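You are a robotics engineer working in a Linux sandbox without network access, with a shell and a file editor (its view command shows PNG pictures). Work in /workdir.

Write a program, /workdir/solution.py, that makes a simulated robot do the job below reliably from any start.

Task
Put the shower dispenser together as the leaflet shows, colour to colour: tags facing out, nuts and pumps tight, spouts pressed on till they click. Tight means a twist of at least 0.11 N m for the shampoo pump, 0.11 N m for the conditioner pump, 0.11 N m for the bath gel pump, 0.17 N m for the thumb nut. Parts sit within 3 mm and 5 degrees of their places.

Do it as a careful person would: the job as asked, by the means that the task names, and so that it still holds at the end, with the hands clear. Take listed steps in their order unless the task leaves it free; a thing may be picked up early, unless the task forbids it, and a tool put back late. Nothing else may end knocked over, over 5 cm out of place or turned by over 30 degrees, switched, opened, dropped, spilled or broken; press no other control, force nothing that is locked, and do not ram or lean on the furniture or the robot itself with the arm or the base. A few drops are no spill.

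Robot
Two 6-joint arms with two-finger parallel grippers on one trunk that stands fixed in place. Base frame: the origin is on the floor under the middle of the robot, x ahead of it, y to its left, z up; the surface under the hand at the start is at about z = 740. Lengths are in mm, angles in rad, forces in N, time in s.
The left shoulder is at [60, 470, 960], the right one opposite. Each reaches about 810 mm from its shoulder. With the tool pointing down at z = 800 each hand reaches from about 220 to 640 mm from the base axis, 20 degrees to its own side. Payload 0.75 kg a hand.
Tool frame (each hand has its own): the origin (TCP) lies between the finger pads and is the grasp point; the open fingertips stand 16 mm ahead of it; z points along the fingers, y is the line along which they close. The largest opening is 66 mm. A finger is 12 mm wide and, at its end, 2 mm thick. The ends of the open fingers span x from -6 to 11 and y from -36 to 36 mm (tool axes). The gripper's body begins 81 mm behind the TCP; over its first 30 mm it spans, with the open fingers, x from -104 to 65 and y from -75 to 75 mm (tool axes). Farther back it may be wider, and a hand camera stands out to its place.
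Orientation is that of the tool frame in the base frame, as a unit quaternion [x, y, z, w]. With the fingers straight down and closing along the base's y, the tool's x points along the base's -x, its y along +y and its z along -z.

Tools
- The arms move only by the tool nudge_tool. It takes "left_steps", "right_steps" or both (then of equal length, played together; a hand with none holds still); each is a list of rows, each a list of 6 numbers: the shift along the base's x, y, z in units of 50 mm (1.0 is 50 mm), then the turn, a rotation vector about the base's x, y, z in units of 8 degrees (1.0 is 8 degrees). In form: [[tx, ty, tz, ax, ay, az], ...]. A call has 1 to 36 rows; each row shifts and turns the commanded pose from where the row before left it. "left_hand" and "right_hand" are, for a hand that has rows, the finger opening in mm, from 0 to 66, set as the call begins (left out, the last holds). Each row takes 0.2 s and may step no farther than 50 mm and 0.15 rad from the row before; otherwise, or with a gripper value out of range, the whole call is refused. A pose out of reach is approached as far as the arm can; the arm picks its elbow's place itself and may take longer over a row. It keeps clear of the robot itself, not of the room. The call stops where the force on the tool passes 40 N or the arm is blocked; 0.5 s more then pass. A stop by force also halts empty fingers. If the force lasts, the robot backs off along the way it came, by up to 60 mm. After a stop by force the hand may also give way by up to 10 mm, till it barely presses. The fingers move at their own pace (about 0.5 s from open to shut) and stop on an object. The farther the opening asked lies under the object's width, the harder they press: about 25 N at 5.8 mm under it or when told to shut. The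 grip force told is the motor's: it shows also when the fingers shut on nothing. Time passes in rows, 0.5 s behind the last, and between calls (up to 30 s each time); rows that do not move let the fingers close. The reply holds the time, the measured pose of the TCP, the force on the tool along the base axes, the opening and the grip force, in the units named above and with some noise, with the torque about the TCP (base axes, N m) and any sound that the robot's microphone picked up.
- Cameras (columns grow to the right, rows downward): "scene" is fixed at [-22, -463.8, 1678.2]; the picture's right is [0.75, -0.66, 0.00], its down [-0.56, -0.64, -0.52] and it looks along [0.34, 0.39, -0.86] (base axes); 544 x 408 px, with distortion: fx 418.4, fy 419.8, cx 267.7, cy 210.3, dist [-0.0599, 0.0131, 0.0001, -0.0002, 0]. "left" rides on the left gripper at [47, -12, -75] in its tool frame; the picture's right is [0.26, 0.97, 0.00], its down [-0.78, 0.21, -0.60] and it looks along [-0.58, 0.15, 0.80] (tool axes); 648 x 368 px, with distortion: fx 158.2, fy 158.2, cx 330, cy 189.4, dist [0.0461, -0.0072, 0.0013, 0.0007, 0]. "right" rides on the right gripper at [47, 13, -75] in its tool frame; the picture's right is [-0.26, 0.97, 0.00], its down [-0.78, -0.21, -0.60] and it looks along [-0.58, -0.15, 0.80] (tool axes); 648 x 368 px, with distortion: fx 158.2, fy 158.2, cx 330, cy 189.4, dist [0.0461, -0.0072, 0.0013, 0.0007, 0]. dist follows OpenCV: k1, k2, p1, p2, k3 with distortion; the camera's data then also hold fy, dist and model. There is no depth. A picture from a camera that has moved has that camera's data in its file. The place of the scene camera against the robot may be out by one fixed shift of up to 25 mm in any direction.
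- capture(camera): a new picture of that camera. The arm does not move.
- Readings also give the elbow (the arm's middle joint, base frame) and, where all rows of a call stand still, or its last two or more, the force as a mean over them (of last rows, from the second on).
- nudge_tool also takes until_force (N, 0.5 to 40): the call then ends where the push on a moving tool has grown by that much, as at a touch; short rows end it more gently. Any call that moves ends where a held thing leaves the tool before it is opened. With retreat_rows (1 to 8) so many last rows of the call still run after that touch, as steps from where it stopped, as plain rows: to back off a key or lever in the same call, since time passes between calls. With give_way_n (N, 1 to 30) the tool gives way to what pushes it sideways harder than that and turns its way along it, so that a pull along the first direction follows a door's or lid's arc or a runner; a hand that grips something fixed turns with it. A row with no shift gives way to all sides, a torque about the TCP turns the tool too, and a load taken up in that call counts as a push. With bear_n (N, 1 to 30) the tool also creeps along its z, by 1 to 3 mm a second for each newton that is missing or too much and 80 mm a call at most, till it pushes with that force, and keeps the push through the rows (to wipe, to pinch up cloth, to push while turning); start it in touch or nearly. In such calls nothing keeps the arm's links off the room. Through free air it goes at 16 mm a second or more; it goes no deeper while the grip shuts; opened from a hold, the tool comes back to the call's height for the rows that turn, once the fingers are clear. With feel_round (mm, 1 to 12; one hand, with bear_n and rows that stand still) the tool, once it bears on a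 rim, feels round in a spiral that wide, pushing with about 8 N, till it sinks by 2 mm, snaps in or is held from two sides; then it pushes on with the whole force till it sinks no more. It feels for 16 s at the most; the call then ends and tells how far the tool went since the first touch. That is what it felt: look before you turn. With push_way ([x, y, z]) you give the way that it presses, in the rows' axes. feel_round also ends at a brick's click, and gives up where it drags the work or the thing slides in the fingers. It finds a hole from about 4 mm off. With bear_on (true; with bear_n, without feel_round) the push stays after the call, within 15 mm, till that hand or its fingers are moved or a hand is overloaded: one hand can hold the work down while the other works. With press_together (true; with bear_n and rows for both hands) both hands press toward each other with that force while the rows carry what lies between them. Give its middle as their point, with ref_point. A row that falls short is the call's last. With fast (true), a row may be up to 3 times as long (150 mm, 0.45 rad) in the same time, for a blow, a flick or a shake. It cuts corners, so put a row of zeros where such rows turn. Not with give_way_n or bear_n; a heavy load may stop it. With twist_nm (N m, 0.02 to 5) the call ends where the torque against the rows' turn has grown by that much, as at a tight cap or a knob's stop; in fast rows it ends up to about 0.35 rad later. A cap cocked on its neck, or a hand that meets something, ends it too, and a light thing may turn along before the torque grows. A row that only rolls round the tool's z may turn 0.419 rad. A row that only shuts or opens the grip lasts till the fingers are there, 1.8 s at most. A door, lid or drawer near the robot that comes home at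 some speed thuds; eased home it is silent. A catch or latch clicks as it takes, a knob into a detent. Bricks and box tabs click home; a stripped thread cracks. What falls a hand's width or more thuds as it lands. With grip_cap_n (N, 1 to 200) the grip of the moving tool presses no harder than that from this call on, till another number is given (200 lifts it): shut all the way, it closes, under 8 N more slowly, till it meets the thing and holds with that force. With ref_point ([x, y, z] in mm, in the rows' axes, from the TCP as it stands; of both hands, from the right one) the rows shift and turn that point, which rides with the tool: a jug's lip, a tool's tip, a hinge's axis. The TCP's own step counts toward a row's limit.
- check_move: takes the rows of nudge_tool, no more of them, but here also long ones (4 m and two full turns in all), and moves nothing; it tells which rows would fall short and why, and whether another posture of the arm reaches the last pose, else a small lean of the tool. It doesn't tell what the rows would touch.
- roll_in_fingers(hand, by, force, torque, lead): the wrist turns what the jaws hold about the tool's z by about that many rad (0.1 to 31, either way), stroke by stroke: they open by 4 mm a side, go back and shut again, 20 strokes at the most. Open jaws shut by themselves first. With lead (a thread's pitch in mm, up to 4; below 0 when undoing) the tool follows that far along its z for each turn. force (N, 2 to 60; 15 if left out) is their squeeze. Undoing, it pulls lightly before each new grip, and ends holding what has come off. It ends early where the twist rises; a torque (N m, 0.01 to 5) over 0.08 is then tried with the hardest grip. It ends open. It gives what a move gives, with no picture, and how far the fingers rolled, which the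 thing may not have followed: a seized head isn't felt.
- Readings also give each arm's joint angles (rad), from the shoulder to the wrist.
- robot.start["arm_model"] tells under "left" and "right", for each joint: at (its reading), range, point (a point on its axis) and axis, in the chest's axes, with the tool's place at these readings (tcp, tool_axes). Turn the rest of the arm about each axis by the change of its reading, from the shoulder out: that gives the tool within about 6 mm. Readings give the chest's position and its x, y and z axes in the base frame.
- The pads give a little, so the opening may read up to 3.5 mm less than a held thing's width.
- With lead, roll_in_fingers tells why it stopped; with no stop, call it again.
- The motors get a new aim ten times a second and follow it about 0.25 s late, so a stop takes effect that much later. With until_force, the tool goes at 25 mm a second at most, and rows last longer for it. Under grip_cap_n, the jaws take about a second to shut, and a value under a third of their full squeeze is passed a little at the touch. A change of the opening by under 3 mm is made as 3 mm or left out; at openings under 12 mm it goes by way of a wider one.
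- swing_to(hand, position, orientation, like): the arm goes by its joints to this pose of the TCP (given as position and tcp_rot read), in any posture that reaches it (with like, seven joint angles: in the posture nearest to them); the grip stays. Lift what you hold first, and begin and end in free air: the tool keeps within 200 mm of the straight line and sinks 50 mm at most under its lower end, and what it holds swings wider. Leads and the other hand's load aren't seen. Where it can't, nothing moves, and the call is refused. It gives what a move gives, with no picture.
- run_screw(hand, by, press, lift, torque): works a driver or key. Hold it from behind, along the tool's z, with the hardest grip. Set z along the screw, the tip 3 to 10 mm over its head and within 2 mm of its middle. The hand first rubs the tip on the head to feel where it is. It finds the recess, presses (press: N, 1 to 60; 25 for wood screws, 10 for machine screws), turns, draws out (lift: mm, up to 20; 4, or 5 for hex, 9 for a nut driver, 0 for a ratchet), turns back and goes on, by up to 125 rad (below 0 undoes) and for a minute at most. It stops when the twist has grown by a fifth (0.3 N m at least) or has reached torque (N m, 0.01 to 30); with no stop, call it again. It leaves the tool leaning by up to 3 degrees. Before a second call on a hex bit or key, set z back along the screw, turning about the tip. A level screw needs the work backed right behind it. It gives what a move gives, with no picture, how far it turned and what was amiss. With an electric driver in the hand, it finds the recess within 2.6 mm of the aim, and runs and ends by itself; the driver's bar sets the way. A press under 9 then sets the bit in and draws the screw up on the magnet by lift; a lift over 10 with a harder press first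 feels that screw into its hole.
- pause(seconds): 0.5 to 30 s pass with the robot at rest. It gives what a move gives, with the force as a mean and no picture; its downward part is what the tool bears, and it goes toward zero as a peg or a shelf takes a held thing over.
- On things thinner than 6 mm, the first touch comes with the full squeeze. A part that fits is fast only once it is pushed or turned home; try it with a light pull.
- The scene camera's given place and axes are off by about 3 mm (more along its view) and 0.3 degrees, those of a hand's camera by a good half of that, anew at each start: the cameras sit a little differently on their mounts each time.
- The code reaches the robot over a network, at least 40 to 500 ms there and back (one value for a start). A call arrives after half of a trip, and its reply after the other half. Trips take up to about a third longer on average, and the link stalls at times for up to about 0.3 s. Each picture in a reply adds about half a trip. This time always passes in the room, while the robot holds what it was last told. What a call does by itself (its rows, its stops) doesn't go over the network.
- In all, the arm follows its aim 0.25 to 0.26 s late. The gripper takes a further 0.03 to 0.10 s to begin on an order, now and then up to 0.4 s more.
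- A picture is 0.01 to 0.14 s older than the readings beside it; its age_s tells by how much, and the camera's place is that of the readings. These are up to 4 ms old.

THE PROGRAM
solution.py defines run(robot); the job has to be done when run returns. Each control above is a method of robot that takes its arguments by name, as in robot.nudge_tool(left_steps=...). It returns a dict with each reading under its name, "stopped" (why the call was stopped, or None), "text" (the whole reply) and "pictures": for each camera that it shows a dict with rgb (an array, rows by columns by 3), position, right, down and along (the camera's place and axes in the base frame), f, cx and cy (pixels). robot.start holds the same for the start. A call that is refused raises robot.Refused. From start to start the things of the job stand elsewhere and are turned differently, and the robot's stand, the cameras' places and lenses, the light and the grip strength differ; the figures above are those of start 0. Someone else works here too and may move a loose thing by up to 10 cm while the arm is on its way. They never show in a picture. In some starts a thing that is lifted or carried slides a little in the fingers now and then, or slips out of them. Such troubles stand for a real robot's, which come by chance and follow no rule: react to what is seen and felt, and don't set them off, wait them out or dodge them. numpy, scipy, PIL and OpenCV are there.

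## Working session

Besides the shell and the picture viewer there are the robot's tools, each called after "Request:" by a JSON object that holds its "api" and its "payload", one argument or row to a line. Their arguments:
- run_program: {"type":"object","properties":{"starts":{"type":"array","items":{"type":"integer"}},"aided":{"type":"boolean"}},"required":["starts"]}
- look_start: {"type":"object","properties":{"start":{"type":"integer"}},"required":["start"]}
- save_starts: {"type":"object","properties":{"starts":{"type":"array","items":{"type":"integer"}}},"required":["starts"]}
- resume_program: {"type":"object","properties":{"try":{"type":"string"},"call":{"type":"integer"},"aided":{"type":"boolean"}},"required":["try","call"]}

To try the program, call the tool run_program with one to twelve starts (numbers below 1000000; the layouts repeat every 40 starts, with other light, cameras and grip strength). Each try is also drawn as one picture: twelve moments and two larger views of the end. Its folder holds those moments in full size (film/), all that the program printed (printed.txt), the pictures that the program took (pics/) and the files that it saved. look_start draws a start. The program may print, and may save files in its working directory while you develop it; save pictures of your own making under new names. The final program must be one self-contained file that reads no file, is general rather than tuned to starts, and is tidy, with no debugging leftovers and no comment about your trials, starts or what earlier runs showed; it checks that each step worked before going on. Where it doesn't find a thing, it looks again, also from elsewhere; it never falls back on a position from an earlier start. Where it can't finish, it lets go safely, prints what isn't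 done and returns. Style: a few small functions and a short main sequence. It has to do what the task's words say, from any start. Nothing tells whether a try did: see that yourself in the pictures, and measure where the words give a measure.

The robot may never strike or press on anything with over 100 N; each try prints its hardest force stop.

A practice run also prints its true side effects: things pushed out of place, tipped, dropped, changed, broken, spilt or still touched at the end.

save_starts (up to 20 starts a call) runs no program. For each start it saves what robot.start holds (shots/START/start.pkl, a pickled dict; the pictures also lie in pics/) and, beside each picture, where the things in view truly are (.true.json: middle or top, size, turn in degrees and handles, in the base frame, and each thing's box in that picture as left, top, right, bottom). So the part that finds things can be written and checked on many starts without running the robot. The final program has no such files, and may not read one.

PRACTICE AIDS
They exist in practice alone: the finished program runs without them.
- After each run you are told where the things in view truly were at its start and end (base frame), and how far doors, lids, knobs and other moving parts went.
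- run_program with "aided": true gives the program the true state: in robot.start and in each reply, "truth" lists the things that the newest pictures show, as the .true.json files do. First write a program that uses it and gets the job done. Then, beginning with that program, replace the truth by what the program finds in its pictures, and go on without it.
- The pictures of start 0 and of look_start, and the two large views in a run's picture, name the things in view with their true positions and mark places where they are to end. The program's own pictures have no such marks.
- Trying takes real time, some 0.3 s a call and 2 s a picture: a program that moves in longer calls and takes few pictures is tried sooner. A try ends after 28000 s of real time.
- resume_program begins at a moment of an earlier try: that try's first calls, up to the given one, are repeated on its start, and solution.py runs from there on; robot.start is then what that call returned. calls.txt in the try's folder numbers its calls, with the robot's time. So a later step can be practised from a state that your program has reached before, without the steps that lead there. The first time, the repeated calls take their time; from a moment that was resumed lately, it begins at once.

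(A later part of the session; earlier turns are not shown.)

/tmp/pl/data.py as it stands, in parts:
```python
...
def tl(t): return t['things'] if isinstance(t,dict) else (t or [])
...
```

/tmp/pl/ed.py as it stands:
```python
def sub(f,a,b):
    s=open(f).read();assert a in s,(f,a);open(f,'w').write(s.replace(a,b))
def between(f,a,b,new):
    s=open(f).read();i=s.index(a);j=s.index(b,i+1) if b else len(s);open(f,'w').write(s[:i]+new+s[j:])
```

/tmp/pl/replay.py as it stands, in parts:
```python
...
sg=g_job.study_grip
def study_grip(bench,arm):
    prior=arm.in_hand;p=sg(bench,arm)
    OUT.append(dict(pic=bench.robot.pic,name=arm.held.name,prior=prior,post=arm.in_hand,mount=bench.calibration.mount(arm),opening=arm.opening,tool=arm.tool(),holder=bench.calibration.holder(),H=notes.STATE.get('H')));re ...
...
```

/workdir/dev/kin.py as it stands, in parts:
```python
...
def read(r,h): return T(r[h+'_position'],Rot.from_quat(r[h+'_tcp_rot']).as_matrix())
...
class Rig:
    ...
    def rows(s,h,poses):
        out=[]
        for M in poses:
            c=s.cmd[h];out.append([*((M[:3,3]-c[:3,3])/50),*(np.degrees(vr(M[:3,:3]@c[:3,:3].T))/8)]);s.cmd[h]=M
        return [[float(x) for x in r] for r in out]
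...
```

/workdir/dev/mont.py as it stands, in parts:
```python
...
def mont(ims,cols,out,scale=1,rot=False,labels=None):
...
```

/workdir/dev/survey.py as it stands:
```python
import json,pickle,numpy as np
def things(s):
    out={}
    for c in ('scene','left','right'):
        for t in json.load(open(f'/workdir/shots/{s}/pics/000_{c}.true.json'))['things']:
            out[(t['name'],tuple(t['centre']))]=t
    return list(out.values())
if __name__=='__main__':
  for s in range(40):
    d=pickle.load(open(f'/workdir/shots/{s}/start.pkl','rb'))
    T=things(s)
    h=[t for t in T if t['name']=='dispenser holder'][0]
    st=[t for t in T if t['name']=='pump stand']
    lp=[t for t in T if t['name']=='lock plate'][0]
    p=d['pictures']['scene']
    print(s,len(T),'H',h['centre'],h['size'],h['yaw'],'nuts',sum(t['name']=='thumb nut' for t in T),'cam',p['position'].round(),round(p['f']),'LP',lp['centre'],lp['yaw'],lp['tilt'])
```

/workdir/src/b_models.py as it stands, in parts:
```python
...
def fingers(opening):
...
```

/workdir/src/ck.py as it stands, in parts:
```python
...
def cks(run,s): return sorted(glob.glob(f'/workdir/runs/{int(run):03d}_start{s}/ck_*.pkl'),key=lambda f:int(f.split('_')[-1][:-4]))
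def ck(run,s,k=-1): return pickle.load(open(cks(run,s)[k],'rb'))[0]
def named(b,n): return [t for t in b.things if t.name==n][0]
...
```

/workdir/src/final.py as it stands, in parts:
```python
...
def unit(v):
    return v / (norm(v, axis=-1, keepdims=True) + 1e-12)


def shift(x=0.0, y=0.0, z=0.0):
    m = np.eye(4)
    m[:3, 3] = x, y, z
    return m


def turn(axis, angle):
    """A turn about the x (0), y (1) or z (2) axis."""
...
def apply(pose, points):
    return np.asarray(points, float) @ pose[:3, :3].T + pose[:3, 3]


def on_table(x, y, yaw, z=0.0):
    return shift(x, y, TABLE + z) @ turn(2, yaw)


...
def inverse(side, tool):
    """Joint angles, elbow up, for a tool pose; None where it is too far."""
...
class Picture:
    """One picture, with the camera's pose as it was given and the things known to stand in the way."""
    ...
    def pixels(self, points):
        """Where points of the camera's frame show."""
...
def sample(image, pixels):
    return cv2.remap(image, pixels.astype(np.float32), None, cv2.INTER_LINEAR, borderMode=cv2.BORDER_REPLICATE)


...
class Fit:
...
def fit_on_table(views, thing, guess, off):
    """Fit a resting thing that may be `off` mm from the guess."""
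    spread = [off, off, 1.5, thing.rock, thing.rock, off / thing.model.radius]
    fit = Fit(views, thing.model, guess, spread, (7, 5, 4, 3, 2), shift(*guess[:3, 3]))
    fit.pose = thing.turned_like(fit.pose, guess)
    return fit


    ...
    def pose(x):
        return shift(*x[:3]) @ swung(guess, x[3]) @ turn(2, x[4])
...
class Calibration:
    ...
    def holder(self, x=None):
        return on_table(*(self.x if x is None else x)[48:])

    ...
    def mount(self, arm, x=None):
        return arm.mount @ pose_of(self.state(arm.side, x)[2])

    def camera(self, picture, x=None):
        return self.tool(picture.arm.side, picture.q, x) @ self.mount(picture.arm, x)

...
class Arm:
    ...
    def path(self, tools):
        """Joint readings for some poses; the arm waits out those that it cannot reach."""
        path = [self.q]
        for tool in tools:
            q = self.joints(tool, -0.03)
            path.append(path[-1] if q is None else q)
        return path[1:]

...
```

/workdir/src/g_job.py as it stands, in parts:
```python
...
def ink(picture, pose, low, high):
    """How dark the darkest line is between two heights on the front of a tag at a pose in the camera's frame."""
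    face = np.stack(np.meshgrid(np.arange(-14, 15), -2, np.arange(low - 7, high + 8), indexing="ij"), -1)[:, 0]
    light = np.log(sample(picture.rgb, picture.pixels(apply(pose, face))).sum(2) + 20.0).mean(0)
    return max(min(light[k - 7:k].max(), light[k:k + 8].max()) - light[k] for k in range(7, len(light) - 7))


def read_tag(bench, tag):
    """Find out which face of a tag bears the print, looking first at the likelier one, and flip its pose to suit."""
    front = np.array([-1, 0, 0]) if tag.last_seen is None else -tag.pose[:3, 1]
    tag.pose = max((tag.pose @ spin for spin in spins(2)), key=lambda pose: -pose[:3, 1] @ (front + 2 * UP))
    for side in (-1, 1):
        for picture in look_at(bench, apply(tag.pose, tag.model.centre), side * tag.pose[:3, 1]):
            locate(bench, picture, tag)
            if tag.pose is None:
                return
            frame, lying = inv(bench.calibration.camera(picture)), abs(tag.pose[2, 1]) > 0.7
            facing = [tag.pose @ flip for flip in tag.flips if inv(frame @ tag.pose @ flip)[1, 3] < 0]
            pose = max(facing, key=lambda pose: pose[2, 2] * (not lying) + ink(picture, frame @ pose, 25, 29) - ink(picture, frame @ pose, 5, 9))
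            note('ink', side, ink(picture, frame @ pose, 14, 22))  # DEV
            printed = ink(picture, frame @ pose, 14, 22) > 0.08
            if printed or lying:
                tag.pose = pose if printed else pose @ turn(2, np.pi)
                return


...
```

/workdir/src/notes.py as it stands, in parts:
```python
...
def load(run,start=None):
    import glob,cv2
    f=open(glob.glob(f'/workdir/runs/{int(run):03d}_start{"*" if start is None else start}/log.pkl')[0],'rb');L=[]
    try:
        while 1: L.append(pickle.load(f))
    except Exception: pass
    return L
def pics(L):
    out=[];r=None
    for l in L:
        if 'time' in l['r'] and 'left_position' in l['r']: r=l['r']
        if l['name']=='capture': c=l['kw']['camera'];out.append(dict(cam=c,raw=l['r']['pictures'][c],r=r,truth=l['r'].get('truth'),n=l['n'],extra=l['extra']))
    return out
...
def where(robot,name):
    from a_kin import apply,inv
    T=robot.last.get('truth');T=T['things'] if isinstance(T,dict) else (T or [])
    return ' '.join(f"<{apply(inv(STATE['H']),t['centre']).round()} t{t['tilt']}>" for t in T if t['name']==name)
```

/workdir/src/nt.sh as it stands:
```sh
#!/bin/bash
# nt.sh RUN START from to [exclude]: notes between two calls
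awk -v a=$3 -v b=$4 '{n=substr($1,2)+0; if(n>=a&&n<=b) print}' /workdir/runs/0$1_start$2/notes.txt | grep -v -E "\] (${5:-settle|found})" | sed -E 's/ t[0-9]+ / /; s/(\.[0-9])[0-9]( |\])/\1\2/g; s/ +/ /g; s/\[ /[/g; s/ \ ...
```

```bash
cd /workdir; cat src/notes.py; cat src/exp.py; cat src/mid.py src/crop.py src/show.py
```

```text
import numpy as np,time
np.set_printoptions(precision=2,suppress=True,linewidth=200)
STATE=dict(f=None,t=0,n=0,pic=-1)
def note(*a):
    s=' '.join(f'{x:.2f}' if isinstance(x,(float,np.floating)) else str(x) for x in a)
    if STATE['f']: print(f"[{STATE['n']} t{STATE['t']:.0f} p{STATE['pic']}]",s,file=STATE['f'],flush=True)
    else: print(s)
import pickle
class Logged:
    """wraps the robot; every call and its reply go to log.pkl"""
    def __init__(s,robot):
        s._r=robot;s.start=robot.start;s.Refused=robot.Refused;s.f=open('log.pkl','wb');STATE['f']=open('notes.txt','w');s.truth={}
        s._keep('start',{},robot.start)
    def _keep(s,name,kw,r):
        import cv2
        STATE['t']=r.get('time',STATE['t'])
        if name=='capture': STATE['pic']+=1
        out={k:v for k,v in r.items() if k not in('pictures','arm_model')}
        if name=='capture': out['pictures']={c:{**p,'rgb':cv2.imencode('.png',p['rgb'],[cv2.IMWRITE_PNG_COMPRESSION,1])[1]} for c,p in r['pictures'].items()}
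        pickle.dump(dict(name=name,kw=kw,r=out,n=STATE['n'],extra=STATE.pop('extra',None)),s.f);s.f.flush()
        s.last=r
    def __getattr__(s,name):
        def call(**kw):
            r=getattr(s._r,name)(**kw);STATE['n']+=1;s._keep(name,kw,r);return r
        return call
def load(run,start=None):
    import glob,cv2
    f=open(glob.glob(f'/workdir/runs/{int(run):03d}_start{"*" if start is None else start}/log.pkl')[0],'rb');L=[]
    try:
        while 1: L.append(pickle.load(f))
    except Exception: pass
    return L
def pics(L):
    out=[];r=None
    for l in L:
        if 'time' in l['r'] and 'left_position' in l['r']: r=l['r']
        if l['name']=='capture': c=l['kw']['camera'];out.append(dict(cam=c,raw=l['r']['pictures'][c],r=r,truth=l['r'].get('truth'),n=l['n'],extra=l['extra']))
    return out
def pic(s):
    import cv2
    return {**s['raw'],'rgb':cv2.imdecode(s['raw']['rgb'],1)}
OFF={'holder':(0,0,69),'refill':(0,0,69),'tag':(0,0,17),'plate':(0,0,3),'nut':(0,0,6),'pump':(0,0,-37),'spout':(0,-13,10)}
def compare(bench,thing,pose):
    """truth minus estimate, in the holder's frame"""
    from a_kin import apply,on_table,inv,DEG,yaw_of
    T=bench.robot.last.get('truth');T=T['things'] if isinstance(T,dict) else (T or [])
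    for t in T:
        if t['name']=='dispenser holder': STATE['H']=on_table(*t['centre'][:2],t['yaw']*DEG)
    c=[t for t in T if t['name']==thing.name]
    if not c or 'H' not in STATE: return ''
    L=inv(bench.calibration.holder())@pose;e=apply(L,OFF[thing.name.split()[-1]]);t=min(c,key=lambda t:np.linalg.norm(apply(inv(STATE['H']),t['centre'])-e))
    return f"TRUE {(apply(inv(STATE['H']),t['centre'])-e).round(1)} yaw {(t['yaw']-(yaw_of(STATE['H'])+yaw_of(L))/DEG+180)%360-180:.0f} tilt {t['tilt']}"
def checkpoint(bench,part):
    r=bench.robot;bench.robot=None
    for a in bench.arms: a.robot=None
    pickle.dump((bench,STATE.get('H')),open(f"{'ck' if part else 'tk'}_{STATE['n']}.pkl",'wb'));bench.robot=r
    for a in bench.arms: a.robot=r
    if part: note('=====',part.name,'real',round(time.time()-T0))
T0=time.time()
def where(robot,name):
    from a_kin import apply,inv
    T=robot.last.get('truth');T=T['things'] if isinstance(T,dict) else (T or [])
    return ' '.join(f"<{apply(inv(STATE['H']),t['centre']).round()} t{t['tilt']}>" for t in T if t['name']==name)
import g_job,pickle,os,notes,json
from g_job import *
def run(robot):
    cfg=json.load(open('/workdir/src/cfg.json'))
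    if cfg.get('hook'): __import__(cfg['hook'])
    if robot.start['time']>1:
        bench,H=pickle.load(open(cfg['ck'],'rb'));bench.robot=robot;notes.STATE['n']=int(cfg['ck'].split('_')[-1][:-4])
        if H is not None: notes.STATE['H']=H
        for a in bench.arms: a.robot=robot
        g_job.Bench=lambda robot:bench;g_job.get_bearings=lambda bench:None
    g_job.run(robot)
# mid.py RUN cols START:ids ...: the middle part of hand pictures
from show import *
ims=[];labs=[]
for a in sys.argv[3:]:
    s,ids=a.split(':');P=notes.pics(notes.load(sys.argv[1],s))
    for i in map(int,ids.split(',')): ims.append((255*(notes.pic(P[i])['rgb'][:260,190:470,::-1]/255)**.7).astype(np.uint8));labs.append(f'{s}:{i}')
mont(ims,int(sys.argv[2]),'/workdir/view/a.png',1,True,labs)
# crop.py RUN name half cols START:ids ...: crops round the true place of a thing (the one nearest to the hand)
from stock import *
from show import mont
run,name,r,cols=int(sys.argv[1]),sys.argv[2],int(sys.argv[3]),int(sys.argv[4]);ims=[];labs=[]
for a in sys.argv[5:]:
    s,ids=a.split(':');P=notes.pics(notes.load(run,s));b=ck(run,s)
    for i in map(int,ids.split(',')):
        p=Picture(notes.pic(P[i]));arm=[x for x in b.arms if x.side==P[i]['cam']][0];p.arm=arm;p.q=inverse(arm.side,p.given@inv(arm.mount));cam=b.calibration.camera(p)
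        c=min([t['centre'] for t in tl(P[i]['truth']) if name in t['name']] or [apply(arm.tool(p.q),(0,0,15))],key=lambda c:norm(c-arm.tool(p.q)[:3,3]))
        uv=p.pixels(apply(inv(cam),np.array([c])))[0];im=cv2.getRectSubPix(p.rgb[...,::-1].copy(),(2*r,2*r),tuple(uv))
        ims.append(cv2.resize((255*(im/255)**.65).astype(np.uint8),(200,200),interpolation=cv2.INTER_CUBIC));labs.append(f'{s}:{i}')
mont(ims,cols,'/workdir/view/a.png',1,True,labs)
import sys; sys.path.insert(0,'/workdir/dev')
from c_vision import *
from mont import mont
import notes
def draw(p,items,scale=2,gamma=.7,rgb=None):
    im=cv2.resize((255*((p.rgb if rgb is None else rgb)[...,::-1]/255)**gamma).astype(np.uint8),None,fx=scale,fy=scale,interpolation=cv2.INTER_CUBIC)
    for it in items:
        model,M=it[:2];col=it[2] if len(it)>2 else (0,0,255)
        _,uv,_,_=visible_outline(p,model,M,it[3] if len(it)>3 else None)
        for u,v in (uv+.5)*scale: im[int(v),int(u)]=col
    return im
if __name__=='__main__':
    # show.py RUN[_START] cols scale ids
    a=sys.argv;rs=a[1].split('_');P=notes.pics(notes.load(*rs));ids=[int(i) for i in a[4:]]
    mont([(255*(notes.pic(P[i])['rgb'][...,::-1]/255)**.8).astype(np.uint8) for i in ids],int(a[2]),'/workdir/view/a.png',float(a[3]),True,[str(i) for i in ids])
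```

```bash
cd /workdir/src; export OMP_NUM_THREADS=1; python3 crop.py 45 "shampoo tag" 36 4 102:44,45,46,47; grep -h " ink " ../runs/04[0-5]_start*/notes.txt | awk '{print $5,$6}' | sort | uniq -c | awk '{printf "%s:%s(%s) ", $2,$3,$1}'
```

```text
-1:0.00(5) -1:0.01(1) -1:0.02(1) -1:0.05(1) -1:0.07(1) -1:0.09(1) -1:0.10(2) -1:0.11(1) -1:0.13(1) -1:0.20(1) -1:0.23(1) -1:0.24(1) -1:0.25(2) -1:0.26(4) -1:0.27(4) -1:0.28(2) -1:0.29(4) -1:0.30(4) -1:0.31(1) -1:0.32(6) -1:0.33(10) -1:0.34(11) -1:0.35(10) -1:0.36(7) -1:0.37(5) -1:0.38(2) -1:0.39(5) -1:0.40(5) -1:0.41(4) -1:0.42(5) -1:0.43(2) 1:0.18(1) 
```

View /workdir/view/a.png

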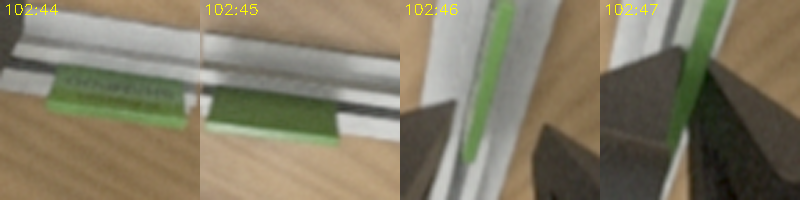

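```bash
cd /workdir/src; cat t_tag.py; cat stock.py | head -40; cat ck.py tk.py ed.py
```

```text
from data import *
from mont import mont
ims=[];full=[]
for rgb,f,c,d,C,T,name,s in pickle.load(open('/workdir/view/tagviews.pkl','rb')):
    p=Picture.__new__(Picture);p.rgb,p.focal,p.centre,p.dist=rgb,f,c,d
    g=np.stack(np.meshgrid(np.arange(-30,30,.125),[-2*s],np.arange(38,-4,-.125),indexing='ij'),-1)[:,0].transpose(1,0,2)
    ims.append(sample(rgb[...,::-1].copy(),p.pixels(apply(inv(C)@T,g))));full.append(cv2.resize(rgb[:,61:587,::-1],(480,336)))
mont(ims+full[:9-len(ims)],3,'/workdir/view/a.png',1,True,list('123456789'))
# stock.py RUN_START...: find_things anew on the logged survey pictures, against the truth
from data import *
from ck import *
import survey,time
def pictures(run,s,b):
    out=[]
    for r in notes.pics(notes.load(run,s)):
        if r['cam']=='scene' or r['n']>int(cks(run,s)[0].split('_')[-1][:-4]): continue
        p=Picture(notes.pic(r));a=[a for a in b.arms if a.side==r['cam']][0];p.arm=a;p.q=inverse(a.side,p.given@inv(a.mount));p.opening=r['r'][a.side+'_gripper_width']
        p.screens=[(fingers(round(p.opening)),inv(b.calibration.mount(a)))];out.append(p)
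    return out
if __name__=='__main__':
  for a in sys.argv[1:]:
    run,s=map(int,a.split('_'));b=ck(run,s,0);P=pictures(run,s,b);notes.STATE['f']=open(f'/tmp/stock{s}.txt','w');T=survey.things(s%40);t0=time.time()
    h=[t for t in T if 'holder' in t['name']][0];C=on_table(*h['centre'][:2],h['yaw']*DEG)@inv(b.calibration.holder())
    loose=[t for t in b.things if t.seat is None and t is not b.plate_rest];b.plate_rest.pose=None
    for t in loose: t.pose=None;t.not_at=[]
    find_things(b,[p for p in P if p.opening<20],loose,WHOLE_TABLE);o=[]
    for t in loose:
        c=[x for x in T if x['name']==t.name];k=t.name.split()[-1]
        if t.pose is None: o.append(t.name+'?')
        elif c and k in notes.OFF:
            e=min(norm(apply(C@t.pose,notes.OFF[k])[:2]-x['centre'][:2]) for x in c)
            if e>14: o.append(f'{t.name} {e:.0f}')
    print(a,o,round(time.time()-t0),flush=True)
# helpers for checkpoints
from g_job import *
import pickle,glob,sys,notes
def cks(run,s): return sorted(glob.glob(f'/workdir/runs/{int(run):03d}_start{s}/ck_*.pkl'),key=lambda f:int(f.split('_')[-1][:-4]))
def ck(run,s,k=-1): return pickle.load(open(cks(run,s)[k],'rb'))[0]
def named(b,n): return [t for t in b.things if t.name==n][0]
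if __name__=='__main__':
    from top import top,mont
    B=[ck(*a.split('_')) for a in sys.argv[1:]]
    mont([top(b.known(),.5) for b in B],2,'/workdir/view/a.png',1,True,sys.argv[1:])
# tk.py RUN START CALL name: why a part cannot be moved
from why import *
from top import top,mont
run,s,n,name=sys.argv[1:5];b=pickle.load(open(glob.glob(f'/workdir/runs/0{run}_start{s}/?k_{n}.pkl')[0],'rb'))[0]
for p in b.loose_parts():
    if name in p.name: why(b,p);print('blockers',[t.name for t in blockers(b,p)],'alone',take_cost(b.arms,[],p))
mont([top(b.known(),.7)],1,'/workdir/view/a.png',1,True,[s])
def sub(f,a,b):
    s=open(f).read();assert a in s,(f,a);open(f,'w').write(s.replace(a,b))
def between(f,a,b,new):
    s=open(f).read();i=s.index(a);j=s.index(b,i+1) if b else len(s);open(f,'w').write(s[:i]+new+s[j:])
```

```bash
cd /workdir/src; export OMP_NUM_THREADS=1; cat > t_ink.py <<'E'
# collect tag faces: (picture, pose in camera, printed?)
from stock import *
import re,os
out=[]
for d in sorted(glob.glob('/workdir/runs/04[0-35]_start*')):
    run,s=int(d.split('/')[-1][:3]),d.split('start')[-1]
    if not cks(run,s): continue
    P=notes.pics(notes.load(run,s));b=ck(run,s,0);notes.STATE['f']=open('/dev/null','w')
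    reads={int(m) for m in re.findall(r'p(\d+)\] ink',open(d+'/notes.txt').read())}
    if not reads: continue
    for i in range(1,min(max(reads)+1,60)):
        r=P[i]
        if r['cam']=='scene' or not r['truth']: continue
        p=None
        for t in tl(r['truth']):
            if not t['name'].endswith('tag') or t['tilt']>5 or abs(t['centre'][2]-762)>1.5: continue
            if p is None:
                p=Picture(notes.pic(r));a=[a for a in b.arms if a.side==r['cam']][0];p.arm=a;p.q=inverse(a.side,p.given@inv(a.mount));p.screens=[(fingers(round(r['r'][a.side+'_gripper_width'])),inv(b.calibration.mount(a)))]
                cam=b.calibration.camera(p)
            tag=named(b,t['name']);pose=on_table(*t['centre'][:2],t['yaw']*DEG,5);eye=(inv(pose@shift(z=17))@cam)[:3,3]
            if norm(eye)>300 or abs(unit(eye)[1])<0.45: continue
            f=fit_on_table([(p,inv(cam),None)],tag,pose,6)
            if f.share<0.7 or f.count<28: continue
            q=Picture(notes.pic(r));out.append((q,inv(cam)@f.pose@turn(2,np.pi*(eye[1]>0)),eye[1]<0,i in reads,f'{s}:{i}',norm(eye),abs(unit(eye)[1])))
pickle.dump(out,open('/workdir/view/ink.pkl','wb'));print(len(out),sum(o[2] for o in out),sum(o[3] for o in out))
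E
time python3 t_ink.py
```

```text
17 17 16
real	0m18.573s
user	0m16.005s
sys	0m1.906s
```

```bash
cd /workdir/src; export OMP_NUM_THREADS=1; python3 - <<'E'
from stock import *
P=notes.pics(notes.load(45,102))
for i in (20,32,44,45):
    print(i,[(t['name'],t['centre'],t['yaw'],t['tilt']) for t in tl(P[i]['truth']) if t['name'].endswith('tag')])
E
ls -d ../runs/0[34]*_start* | wc -l; ls ../runs/04[0-3]_start*/log.pkl | wc -l;  ls ../runs/*/log.pkl | wc -l; df -h /workdir | tail -1
```

```text
20 [('shampoo tag', [310.0, 445.0, 762.0], -65.0, 0), ('conditioner tag', [376.0, 304.0, 762.0], -65.0, 0), ('bath gel tag', [343.0, 374.0, 762.0], -65.0, 0)]
32 [('shampoo tag', [310.0, 445.0, 762.0], -65.0, 0), ('conditioner tag', [376.0, 304.0, 762.0], -65.0, 0), ('bath gel tag', [343.0, 374.0, 762.0], -65.0, 0)]
44 [('shampoo tag', [310.0, 445.0, 762.0], -65.0, 0), ('conditioner tag', [297.0, 100.0, 765.0], -90.0, 0), ('bath gel tag', [297.0, 26.0, 765.0], -90.0, 0)]
45 [('shampoo tag', [310.0, 445.0, 762.0], -65.0, 0), ('conditioner tag', [297.0, 100.0, 765.0], -90.0, 0), ('bath gel tag', [297.0, 26.0, 765.0], -90.0, 0)]
83
36
105
/dev/vda        252G  9.7G   72G  12% /
```

```bash
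cd /workdir/src; export OMP_NUM_THREADS=1; python3 - <<'E'
from ed import *
sub('t_ink.py',"    if not reads: continue\n","    if not reads: continue\n    h=[t for t in survey.things(int(s)%40) if 'holder' in t['name']][0];C=b.calibration.holder()@inv(on_table(*h['centre'][:2],h['yaw']*DEG))\n")
sub('t_ink.py',"pose=on_table(","pose=C@on_table(")
E
time python3 t_ink.py
cat > t_ink2.py <<'E'
from stock import *
from show import mont
D=pickle.load(open('/workdir/view/ink.pkl','rb'))
def face(p,pose,step=.5):
    g=np.stack(np.meshgrid(np.arange(-26,26,step),[-2],np.arange(35,4,-step),indexing='ij'),-1)[:,0].transpose(1,0,2)
    return sample(p.rgb[...,::-1].copy(),p.pixels(apply(pose,g)))
if __name__=='__main__':
    pos=sorted([d for d in D if d[2] and d[3]],key=lambda d:ink(d[0],d[1],14,22));neg=sorted([d for d in D if not d[2]],key=lambda d:-ink(d[0],d[1],14,22))
    S=pos[:12]+pos[-3:]+neg[:10]
    mont([cv2.resize(face(*d[:2]),None,fx=2,fy=2) for d in S],5,'/workdir/view/a.png',1,True,[f'{d[4]} {ink(d[0],d[1],14,22):.2f} {d[5]:.0f} {d[6]:.2f}' for d in S])
E
python3 t_ink2.py
```

```text
25 25 19
real	0m17.756s
user	0m15.510s
sys	0m1.831s
```

View /workdir/view/a.png

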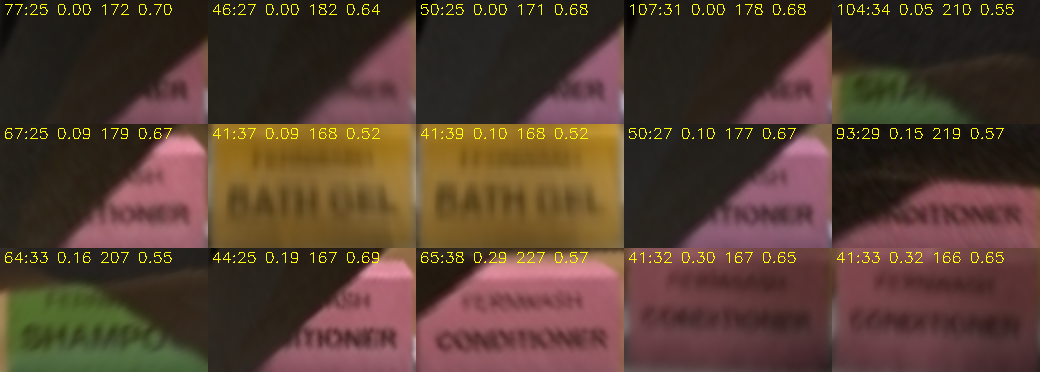

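```bash
cd /workdir/src; export OMP_NUM_THREADS=1; python3 - <<'E'
from ed import *
sub('t_ink.py',"            if norm(eye)>300","            if s=='102' and i in reads: print(i,t['name'],eye)\n            if norm(eye)>300")
sub('t_ink.py',"            if f.share<0.7","            if s=='102' and i in reads: print(f.share,f.count)\n            if f.share<0.7")
E
python3 t_ink.py; python3 show.py 45_102 2 0.8 32 38 44 45
```

```text
32 shampoo tag [ 87.47 -91.19 146.01]
0.6 12
32 conditioner tag [-68.21 -91.42 146.01]
0.0 0
32 bath gel tag [  9.17 -91.09 146.01]
0.6333333333333333 57
38 shampoo tag [ 132.06 -114.33  128.87]
0.9166666666666666 22
38 conditioner tag [ -23.63 -114.55  128.87]
0.6504854368932039 67
44 shampoo tag [  3.33 -91.27 142.54]
0.648936170212766 61
45 shampoo tag [ -4.45  97.46 147.27]
0.6105263157894737 58
25 25 19
```

View /workdir/view/a.png

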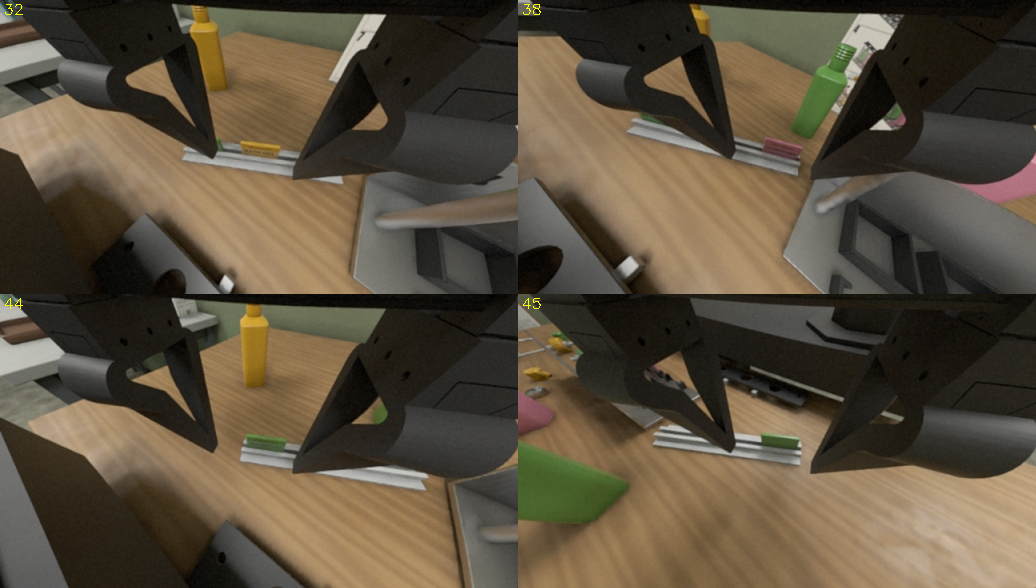

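```bash
cd /workdir/src; export OMP_NUM_THREADS=1; python3 - <<'E'
from ed import *
sub('t_ink.py',"            if s=='102' and i in reads: print(i,t['name'],eye)\n","")
sub('t_ink.py',"            if s=='102' and i in reads: print(f.share,f.count)\n","")
sub('t_ink.py',"[(p,inv(cam),None)]","[(p,inv(cam),p.screens+[(named(b,'tag stand').model,inv(cam)@pose@shift(z=-5))])]")
sub('t_ink.py',"norm(eye)>300 or abs(unit(eye)[1])<0.45","norm(eye)>300 or abs(unit(eye)[1])<0.38")
sub('t_ink.py',"04[0-35]_","0[34]?_")
sub('t_ink.py',"    if not cks(run,s): continue","    if run<38 or not cks(run,s) or not os.path.exists(d+'/log.pkl'): continue")
E
time python3 t_ink.py; python3 t_ink2.py
```

```text
146 142 133
real	0m19.128s
user	0m18.074s
sys	0m0.908s
```

View /workdir/view/a.png

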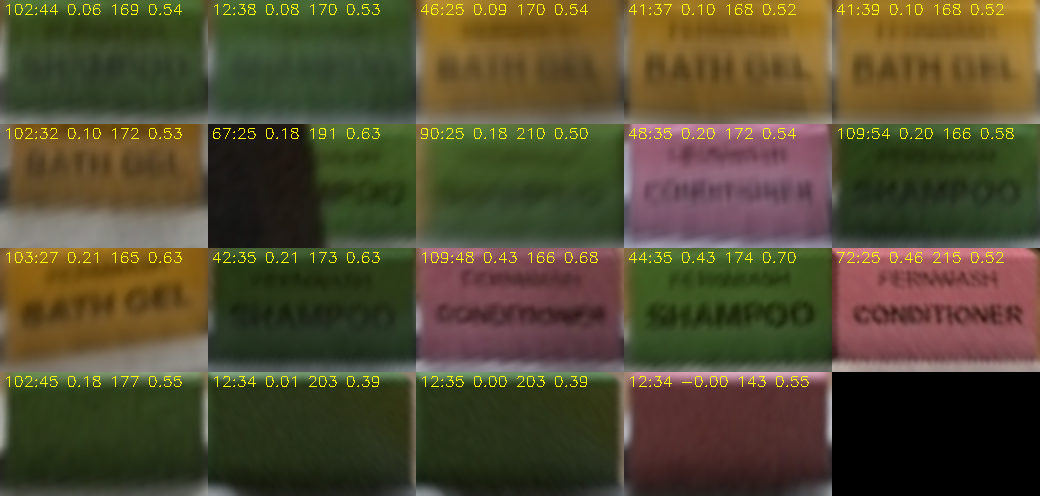

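```bash
cd /workdir/src; export OMP_NUM_THREADS=1; python3 - <<'E'
from t_ink2 import *
def ink2(picture,pose,low,high,mode):
    face = np.stack(np.meshgrid(np.arange(-14, 15), -2, np.arange(low - 7, high + 8), indexing="ij"), -1)[:, 0]
    c=sample(picture.rgb, picture.pixels(apply(pose, face))).astype(float)
    if mode==0: light=np.log(c.sum(2)+20).mean(0)
    if mode==1: light=np.log(np.ptp(c,axis=2)+8).mean(0)
    if mode==2: light=np.log(np.ptp(c.mean(0),axis=1)+4)
    if mode==3: light=np.log(2*c.mean(0).max(1)-c.mean(0).min(1)+4)
    return max(min(light[k - 7:k].max(), light[k:k + 8].max()) - light[k] for k in range(7, len(light) - 7))
for m in range(4):
    print(m,np.sort([ink2(d[0],d[1],14,22,m) for d in D if d[2]])[:14],np.array([ink2(d[0],d[1],14,22,m) for d in D if not d[2]]))
E
```

```text
0 [0.06 0.06 0.08 0.09 0.1  0.1  0.1  0.1  0.18 0.18 0.2  0.2  0.21 0.21] [ 0.01 -0.    0.    0.18]
1 [0.   0.   0.02 0.02 0.03 0.03 0.04 0.04 0.05 0.05 0.05 0.05 0.05 0.06] [-0.   -0.    0.   -0.01]
2 [0.   0.   0.02 0.04 0.04 0.05 0.05 0.05 0.05 0.05 0.06 0.06 0.06 0.07] [-0.   -0.    0.   -0.01]
3 [0.02 0.05 0.08 0.09 0.09 0.1  0.1  0.11 0.11 0.12 0.12 0.13 0.13 0.13] [-0.   -0.   -0.   -0.01]
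```

```bash
cd /workdir/src; export OMP_NUM_THREADS=1; python3 - <<'E'
from t_ink2 import *
def ink2(picture,pose,low,high,mode):
    face = np.stack(np.meshgrid(np.arange(-14, 15), -2, np.arange(low - 7, high + 8), indexing="ij"), -1)[:, 0]
    c=sample(picture.rgb, picture.pixels(apply(pose, face))).mean(0)
    light=np.log(c.sum(1)+20);sat=np.ptp(c,axis=1)/c.max(1)
    bare=np.where(sat>mode*np.median(sat),light,0)
    return max(min(bare[k - 7:k].max(), bare[k:k + 8].max()) - light[k] for k in range(7, len(light) - 7))
for m in (0,.5,.7,.8,.9):
    print(m,np.sort([ink2(d[0],d[1],14,22,m) for d in D if d[2]])[:14],np.array([ink2(d[0],d[1],14,22,m) for d in D if not d[2]]))
def tex(picture,pose):
    face = np.stack(np.meshgrid(np.arange(-17, 18), -2, np.arange(15,22), indexing="ij"), -1)[:, 0]
    c=np.log(sample(picture.rgb, picture.pixels(apply(pose, face))).sum(2)+20.).mean(1)
    return np.std(c[2:-2]-np.convolve(c,np.ones(5)/5,'valid'))*100
print(np.sort([tex(*d[:2]) for d in D if d[2]])[:14],np.array([tex(*d[:2]) for d in D if not d[2]]))
E
```

```text
0 [0.06 0.06 0.08 0.08 0.09 0.1  0.1  0.1  0.18 0.19 0.2  0.2  0.21 0.21] [ 0.01 -0.    0.    0.18]
0.5 [0.06 0.06 0.08 0.08 0.09 0.1  0.1  0.1  0.18 0.19 0.2  0.2  0.21 0.21] [ 0.01 -0.    0.    0.04]
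0.7 [0.03 0.06 0.06 0.08 0.09 0.1  0.1  0.1  0.18 0.19 0.2  0.2  0.21 0.21] [ 0.01 -0.    0.   -0.  ]
0.8 [0.03 0.04 0.04 0.05 0.06 0.09 0.1  0.1  0.15 0.17 0.18 0.18 0.19 0.19] [ 0.01 -0.    0.   -0.  ]
0.9 [0.02 0.03 0.03 0.04 0.04 0.04 0.04 0.05 0.06 0.06 0.06 0.06 0.06 0.06] [ 0.01 -0.    0.   -0.  ]
[0.75 1.12 1.13 1.14 1.24 1.25 1.36 1.54 1.58 1.59 1.7  1.75 1.81 1.95] [0.91 0.75 0.82 0.88]
```

```bash
cd /workdir/src; export OMP_NUM_THREADS=1; cat > e.py <<'E'
from ed import *
between('g_job.py',"    light = np.log(sample(picture.rgb, picture.pixels(apply(pose, face)))","def read_tag",'''    rows = sample(picture.rgb, picture.pixels(apply(pose, face))).mean(0) + 7
    light, colour = np.log(rows.sum(1)), np.ptp(rows, axis=1) / rows.max(1)
    bare = light * (colour > 0.65 * np.median(colour))
    return max(min(bare[k - 7:k].max(), bare[k:k + 8].max()) - light[k] for k in range(7, len(light) - 7))


''')
sub('g_job.py',"14, 22) > 0.08","14, 22) > 0.045")
E
python3 e.py; ./nt.sh 45 103 50 330 "settle|found|edges|in hand" | head -120
```

```text
[53 p24] edge 160.00
[53 p24] ===== holder real 167
[58 p26] remoteness 8.0 8.45
[58 p26] ===== bath gel tag real 186
[61 p27] locate bath gel tag 0.9 61 [1.6 1.6 -0.1 -0.5 0.0 0.3] TRUE [0.8 -3.1 -0.] yaw 1 tilt 0
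[61 p27] ink -1 0.26
[61 p27] chose bath gel tag left 9.0 5 [400. -35. 746.5] 8.0 0
[63 p28] locate bath gel tag 0.8 54 [-1.1 1.0 0.1 -0.0 0.1 0.3] TRUE [1.8 -1.9 -0.2] yaw 0 tilt 0
[68 p28] grasp 5 3.5 32.7 [0.5 -0.1 -0.2 -0.0 0.1 -0.2]
[73 p29] set down [-0.8 0.6 0.2 0.2 -0.1 0.1]
[78 p30] locate bath gel tag 0.7 67 [2.0 3.3 -1.1 -2.1 -0.8 -177.4] TRUE [-0.6 -3.2 0.8] yaw 178 tilt 0
[78 p30] ink -1 0.13
[78 p30] chose bath gel tag right 3.6 50 [199.6 -110.1 748.] 8.0 0
[81 p31] locate bath gel tag 0.8 93 [-3.8 2.3 -0.0 0.4 -0.5 -1.9] TRUE [1.5 0.9 0.9] yaw 0 tilt 0
[85 p31] grasp 50 48.7 33.2 [0.4 -1.9 -0.1 0.5 0.3 -0.0]
[89 p33] learn 0.7 648 before [-1.2 -2.4 -0.4 -0.2 0.1 0.0] holder [250.1 -36.0 -90.9] chi 5
[89 p33] hover TRUE [0. 6.2 -2.3] yaw 0 tilt 0
[103 p33] sink [-13.6 -18.7 21.6 -4.4 47.3 -2.4]
[105 p33] raked 0.7 [21.6 -11.8 62.1 -11.3 38.3 7.3]
[108 p33] sink [9.6 -9.4 83.8 -6.5 38.9 4.4]
[110 p33] raked 1 [32.5 -8.8 133.6 -9.2 34.2 5.7]
[112 p33] sink [22.2 0.4 160.0 -4.3 34.1 1.9]
[114 p33] raked 1.3 [45.8 -3.6 214.4 -7.0 30.3 2.3]
[116 p33] sink [37.0 3.5 260.0 0.2 30.2 -2.3]
[118 p33] raked 0.7 [54.6 -3.1 320.6 -4.1 26.7 -3.3]
[120 p33] sink [62.0 0.0 342.4 -2.3 35.3 -12.8]
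[122 p33] raked 1.7 [41.5 -11.7 344.1 -8.8 45.9 -12.5]
[125 p33] sink [15.4 12.0 358.0 -4.4 15.4 7.1]
[125 p33] TROUBLE the bath gel tag does not go in
[126 p33] chose bath gel tag right 7.5 50.2 [400. -105. 746.5] 29.1 0
[138 p33] set down [-215.6 -15.7 70.2 -93.9 -11.9 -136.1]
[142 p34] locate bath gel tag 0.0 6 [-4.8 -24.1 0.0 0.0 -0.0 -129.9] TRUE [-126.8 60.9 -69.2] yaw 142 tilt 75
[173 p49] edge 160.00
[221 p71] locate bath gel tag 0.4 6 [-14.3 20.7 -0. 0.0 0.0 67.5] TRUE [297.8 -397.7 2.] yaw -131 tilt 75
[253 p86] edge 165.00
[266 p92] locate bath gel tag 0.4 24 [19.0 -24.7 0.1 -0.1 0.2 -123.0] TRUE [-55.2 32.4 21.8] yaw -178 tilt 75
[266 p92] ink -1 0.11
[266 p92] TROUBLE no hand can move the bath gel tag
[299 p107] edge 165.00
[302 p108] locate bath gel tag 0.0 0 [0. 0. 0. 0. 0. 0.] TRUE [-55.1 18. 7.] yaw 25 tilt 75
[308 p111] locate bath gel tag 0.3 20 [-0.4 -21.8 -0.1 -0.0 0.0 -49.2] TRUE [-51.1 19.5 7.] yaw -141 tilt 75
```

```bash
cd /workdir/src; export OMP_NUM_THREADS=1; cat raw.py; ./nt.sh 45 103 85 104 "found"; python3 - <<'E'
import notes,numpy as np
L=notes.load(45,103)
for l in L[86:106]:
    r=l['r']
    if 'right_position' in r: print(l['n'],np.round(np.sum(l['kw'].get('right_steps',[[0]*6]),0)*[50,50,50,8,8,8],1),r['right_position'],np.round(r['right_joint angles'],2),r['right_wrist_force'],r['stopped'], [x for x in r['text'].split('\n') if ':' not in x or x.split(':')[0] not in r][:3])
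E
```

```text
# raw.py RUN START a b side name: call by call, tool reading and the thing's true place
from data import *
run,s,a,b=map(int,sys.argv[1:5]);side,name=sys.argv[5:7];L=notes.load(run,s)
for n in range(a,b+1):
    l=L[n];r=l['r']
    if side+'_position' not in r: continue
    p=np.array(r[side+'_position']);T=tl(r.get('truth'));c=sorted([t for t in T if t['name']==name],key=lambda t:norm(t['centre']-p))[:1];H=[t for t in T if 'holder' in t['name']]
    print(n,len(l['kw'].get(side+'_steps',[])),p.round(1),r[side+'_gripper_width'],np.round(r[side+'_wrist_force']).astype(int),*[(*map(int,t['centre']),int(t['yaw'])) for t in c+H],(r['stopped'] or '')[:20])
[85 p31] grasp 50 48.7 33.2 [0.4 -1.9 -0.1 0.5 0.3 -0.0]
[87 p32] edges 0.9 97
[87 p32] in hand bath gel tag [0.5 0.2 0.0 -0.1 -0.0 0.0]
[89 p33] edges 0.5 60
[89 p33] in hand bath gel tag [-0.0 0. -0. 0.0 -37.0 0.2]
[89 p33] learn 0.7 648 before [-1.2 -2.4 -0.4 -0.2 0.1 0.0] holder [250.1 -36.0 -90.9] chi 5
[89 p33] hover TRUE [0. 6.2 -2.3] yaw 0 tilt 0
[94 p33] settle 3 [14.7 22.9 -6.0 4.0 -48.7 3.3]
[103 p33] sink [-13.6 -18.7 21.6 -4.4 47.3 -2.4]
86 [-0.4  4.6 57.5  1.6 -0.9  0.4] [401.5, -27.4, 821.5] [ 0.94  0.82  0.    1.09 -0.1   1.15  0.92] [0.0, -0.9, -3.5] None []
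88 [-206.3  -90.4  -27.6   -3.5    6.   177.4] [201.1, -109.0, 827.4] [ 1.13  0.36  0.    1.91  0.18  0.9  -2.14] [0.8, 0.9, 2.5] None []
90 [ -3.4  -5.7 -26.9  -2.4 -36.6  -0.9] [199.7, -111.0, 812.6] [ 1.29  0.35  0.    2.01 -0.26  0.72 -1.68] [0.6, 1.2, 1.9] None []
91 [ -4.5  -5.5 -13.7  -1.7  -1.7   1.3] [197.8, -112.6, 811.0] [ 1.28  0.35  0.    2.01 -0.23  0.73 -1.71] [-1.2, -1.3, 0.4] None []
92 [-3.6 -2.6 -8.2 -0.8 -1.7  1.3] [191.6, -122.2, 804.5] [ 1.17  0.39  0.    1.96  0.09  0.85 -2.05] [-3.2, -5.4, 0.7] None []
93 [-8.9  2.3 -3.6  1.5 -1.9  2.4] [184.1, -131.5, 808.4] [ 1.07  0.44  0.    1.9   0.31  1.04 -2.24] [-3.1, -5.2, 1.8] None []
94 [-16.3   9.    3.7   4.1  -1.2   3.4] [184.1, -131.3, 808.5] [ 1.07  0.44  0.    1.9   0.31  1.04 -2.24] [-1.9, -3.6, 0.9] None []
95 [ -2.9 -38.6   6.7 -11.3  22.7  -8.6] [184.3, -131.1, 808.6] [ 1.07  0.44  0.    1.9   0.31  1.04 -2.24] [-2.0, -4.1, 0.9] None []
96 [ -5.6  25.8 -10.8   8.5 -15.9   7.6] [186.0, -125.9, 806.4] [ 1.08  0.44  0.    1.9   0.3   1.01 -2.24] [0.0, -1.3, -0.2] None []
97 [-9.4 19.5 -1.3  6.2 -6.9  4.4] [185.9, -125.9, 806.4] [ 1.08  0.44  0.    1.9   0.3   1.01 -2.24] [0.5, 0.5, 0.4] None []
98 [ 14.6 -40.2  12.8 -14.2  21.4 -11. ] [196.0, -165.3, 821.4] [ 0.9   0.59  0.    1.76  0.44  1.44 -2.19] [-3.1, 2.6, 6.3] None []
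99 [ -8.3  27.1  -9.    9.1 -15.4   7.8] [191.5, -141.1, 804.4] [ 1.02  0.5   0.    1.84  0.34  1.15 -2.24] [3.9, 4.2, -2.2] None []
100 [-5.6 12.8  1.3  4.4 -6.6  3.1] [186.6, -128.0, 805.0] [ 1.08  0.45  0.    1.89  0.3   1.02 -2.24] [1.7, 4.9, -3.1] None []
101 [ 14.8 -41.4   6.6 -14.6  21.7 -11.2] [199.9, -168.0, 815.1] [ 0.89  0.61  0.    1.75  0.42  1.44 -2.2 ] [3.4, 5.0, -0.5] None []
102 [ -8.8  27.5  -9.3   9.3 -15.1   7.9] [192.0, -142.2, 804.2] [ 1.02  0.5   0.    1.84  0.33  1.16 -2.23] [2.8, 3.0, -1.7] None []
103 [-6.2 13.7  1.3  4.8 -6.9  3.3] [185.2, -127.1, 804.6] [ 1.09  0.46  0.    1.88  0.29  1.02 -2.23] [3.6, 6.2, -3.1] None []
104 [-12.4  -0.8  -2.4   1.9   6.1  -9.6] [184.3, -124.4, 821.3] [ 1.08  0.4   0.    1.9   0.31  1.02 -2.22] [3.6, 5.4, -2.7] None []
105 [34.   2.5 21.7 -5.2 -8.4 13.5] [219.3, -120.4, 844.8] [ 1.11  0.42  0.    1.75  0.07  1.17 -2.26] [0.9, 1.8, -2.0] None []
```

```bash
cd /workdir/src; export OMP_NUM_THREADS=1; python3 - <<'E'
import notes,numpy as np
L=notes.load(45,103)
print(L[91]['r']['text'][:1500]); print([k for k in L[91]['r']])
E
python3 show.py 45_103 2 0.8 32 33
```

```text
time: 169.2
left_position: [265.6, 499.9, 1088.7]
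left_tcp_rot: [0.248, 0.969, 0.002, -0.001]
left_wrist_force: [2.1, 0.9, 0.0]
left_moment: [-0.01, -0.02, 0.02]
left_gripper_width: 15.4
left_grasp_force: 0.1
left_joint angles: [-0.14, -0.496, 0.0, 1.944, -0.005, 1.693, -0.641]
left_elbow: [-28.9, 457.1, 1252.0]
right_position: [197.8, -112.6, 811.0]
right_tcp_rot: [0.997, 0.01, 0.083, -0.008]
right_wrist_force: [-1.2, -1.3, 0.4]
right_moment: [0.1, -0.06, 0.03]
right_gripper_width: 48.7
right_grasp_force: 33.4
right_joint angles: [1.283, 0.349, 0.0, 2.014, -0.234, 0.726, -1.709]
right_elbow: [105.2, -318.1, 1220.9]
right hand out of reach, approached as far as the arm can: row 1 (row 1: the arm would meet the robot's body; short by 4.0 mm and 0.087 rad)
right joints allow a turn about the tool's z of: [0.0, 0.0]
chest position: [0.1, 0.1, 960.1]
chest axes: [[1.0, 0.0, 0.0], [0.0, 1.0, 0.0], [0.0, 0.0, 1.0]]
['stopped', 'text', 'time', 'left_position', 'left_tcp_rot', 'left_wrist_force', 'left_moment', 'left_gripper_width', 'left_grasp_force', 'left_joint angles', 'left_elbow', 'right_position', 'right_tcp_rot', 'right_wrist_force', 'right_moment', 'right_gripper_width', 'right_grasp_force', 'right_joint angles', 'right_elbow', 'right hand out of reach, approached as far as the arm can', "right joints allow a turn about the tool's z of", 'chest position', 'chest axes', 'truth']
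```

View /workdir/view/a.png

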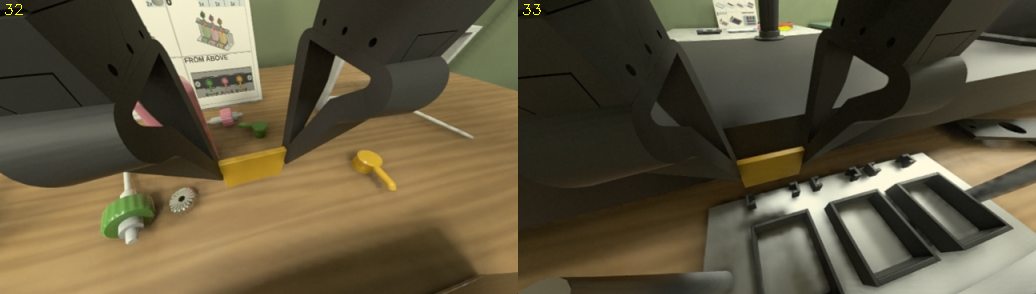

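```bash
cd /workdir/src; export OMP_NUM_THREADS=1; python3 - <<'E'
import notes,numpy as np,glob
for d in sorted(glob.glob('/workdir/runs/04[2-5]_start*/log.pkl')):
    run,s=d.split('/')[-2].split('_start');L=notes.load(run,s)
    o=[(l['n'],v) for l in L for k,v in l['r'].items() if 'out of reach' in k]
    if o: print(run,s,len(o),[(n,v[-75:]) for n,v in o[:2]])
E
cat replay.py
```

```text
045 103 20 [(90, "row 10: the arm would meet the robot's body; short by 3.0 mm and 0.052 rad)"), (91, "(row 1: the arm would meet the robot's body; short by 4.0 mm and 0.087 rad)")]
# replay.py RUN START...: runs the program against the logged replies and keeps the inputs of the close looks
import sys,pickle,json,glob,notes,g_job,f_bench,cv2
from g_job import *
class Fake:
    Refused=RuntimeError
    def __init__(s,L,start): s.L=L;s.k=0;s.start=start;s.last=L[0]['r'];s.pic=-1
    def __getattr__(s,name):
        def call(**kw):
            s.k+=1;l=s.L[s.k];assert l['name']==name,(s.k,name);r=dict(l['r']);s.last=r
            if name=='capture': s.pic+=1;r['pictures']={c:{**p,'rgb':cv2.imdecode(p['rgb'],1)} for c,p in r['pictures'].items()}
            return r
        return call
g_job.checkpoint=lambda *a:None
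sg=g_job.study_grip
def study_grip(bench,arm):
    prior=arm.in_hand;p=sg(bench,arm)
    OUT.append(dict(pic=bench.robot.pic,name=arm.held.name,prior=prior,post=arm.in_hand,mount=bench.calibration.mount(arm),opening=arm.opening,tool=arm.tool(),holder=bench.calibration.holder(),H=notes.STATE.get('H')));return p
g_job.study_grip=study_grip
run=int(sys.argv[1])
for s in sys.argv[2:]:
    L=notes.load(run,s);d=f'/workdir/runs/{run:03d}_start{s}';st=dict(L[0]['r']);OUT=[];notes.STATE['f']=open('/tmp/rp'+s,'w')
    st['pictures']={c:{**json.load(open(f'{d}/pics/000_{c}.json')),'rgb':cv2.imread(f'{d}/pics/000_{c}.png')} for c in('left','right')}
    try: g_job.run(Fake(L,st))
    except Exception as e: print(s,'ended',repr(e))
    with open(d+'/grips.pkl','wb') as f:
        for o in OUT: pickle.dump(o,f)
    print(s,len(OUT))
```

```bash
cd /workdir/src; export OMP_NUM_THREADS=1; python3 - <<'E'
from ed import *
sub('replay.py',"def study_grip(bench,arm):\n    prior=arm.in_hand;p=sg(bench,arm)","def study_grip(bench,arm,*a):\n    prior=arm.in_hand;p=sg(bench,arm,*a)")
sub('replay.py',"import sys,pickle,json,glob,notes,g_job","import sys,os\nif os.environ.get('OLD'): sys.path.insert(0,'/workdir/old/'+os.environ['OLD'])\nimport pickle,json,glob,notes,g_job")
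sub('replay.py',"dict(pic=bench.robot.pic,","dict(pic=bench.robot.pic,args=a,side=arm.side,")
E
ls ../old/v45 | head -20
(OLD=v45 python3 replay.py 45 41 91 93 101 102 103 > /tmp/r1 2>&1 &  OLD=v45 python3 replay.py 45 104 105 106 107 108 109 > /tmp/r2 2>&1; wait); cat /tmp/r1 /tmp/r2
```

```text
a_kin.py
b_models.py
c_vision.py
d_arm.py
e_plan.py
f_bench.py
g_job.py
Still running in the background as job /tmp/bash_jobs.1000/563f2c1ce75d (pid 11171).
```

```bash
cat /tmp/r1 /tmp/r2; ls /workdir/runs/045*/grips.pkl; ps aux | grep replay | head -3
```

```text
/workdir/runs/045_start101/grips.pkl
/workdir/runs/045_start104/grips.pkl
/workdir/runs/045_start105/grips.pkl
/workdir/runs/045_start106/grips.pkl
/workdir/runs/045_start107/grips.pkl
/workdir/runs/045_start108/grips.pkl
/workdir/runs/045_start41/grips.pkl
/workdir/runs/045_start91/grips.pkl
/workdir/runs/045_start93/grips.pkl
agent    11303  0.0  0.0   4320  2624 ?        S    20:06   0:00 grep replay
```

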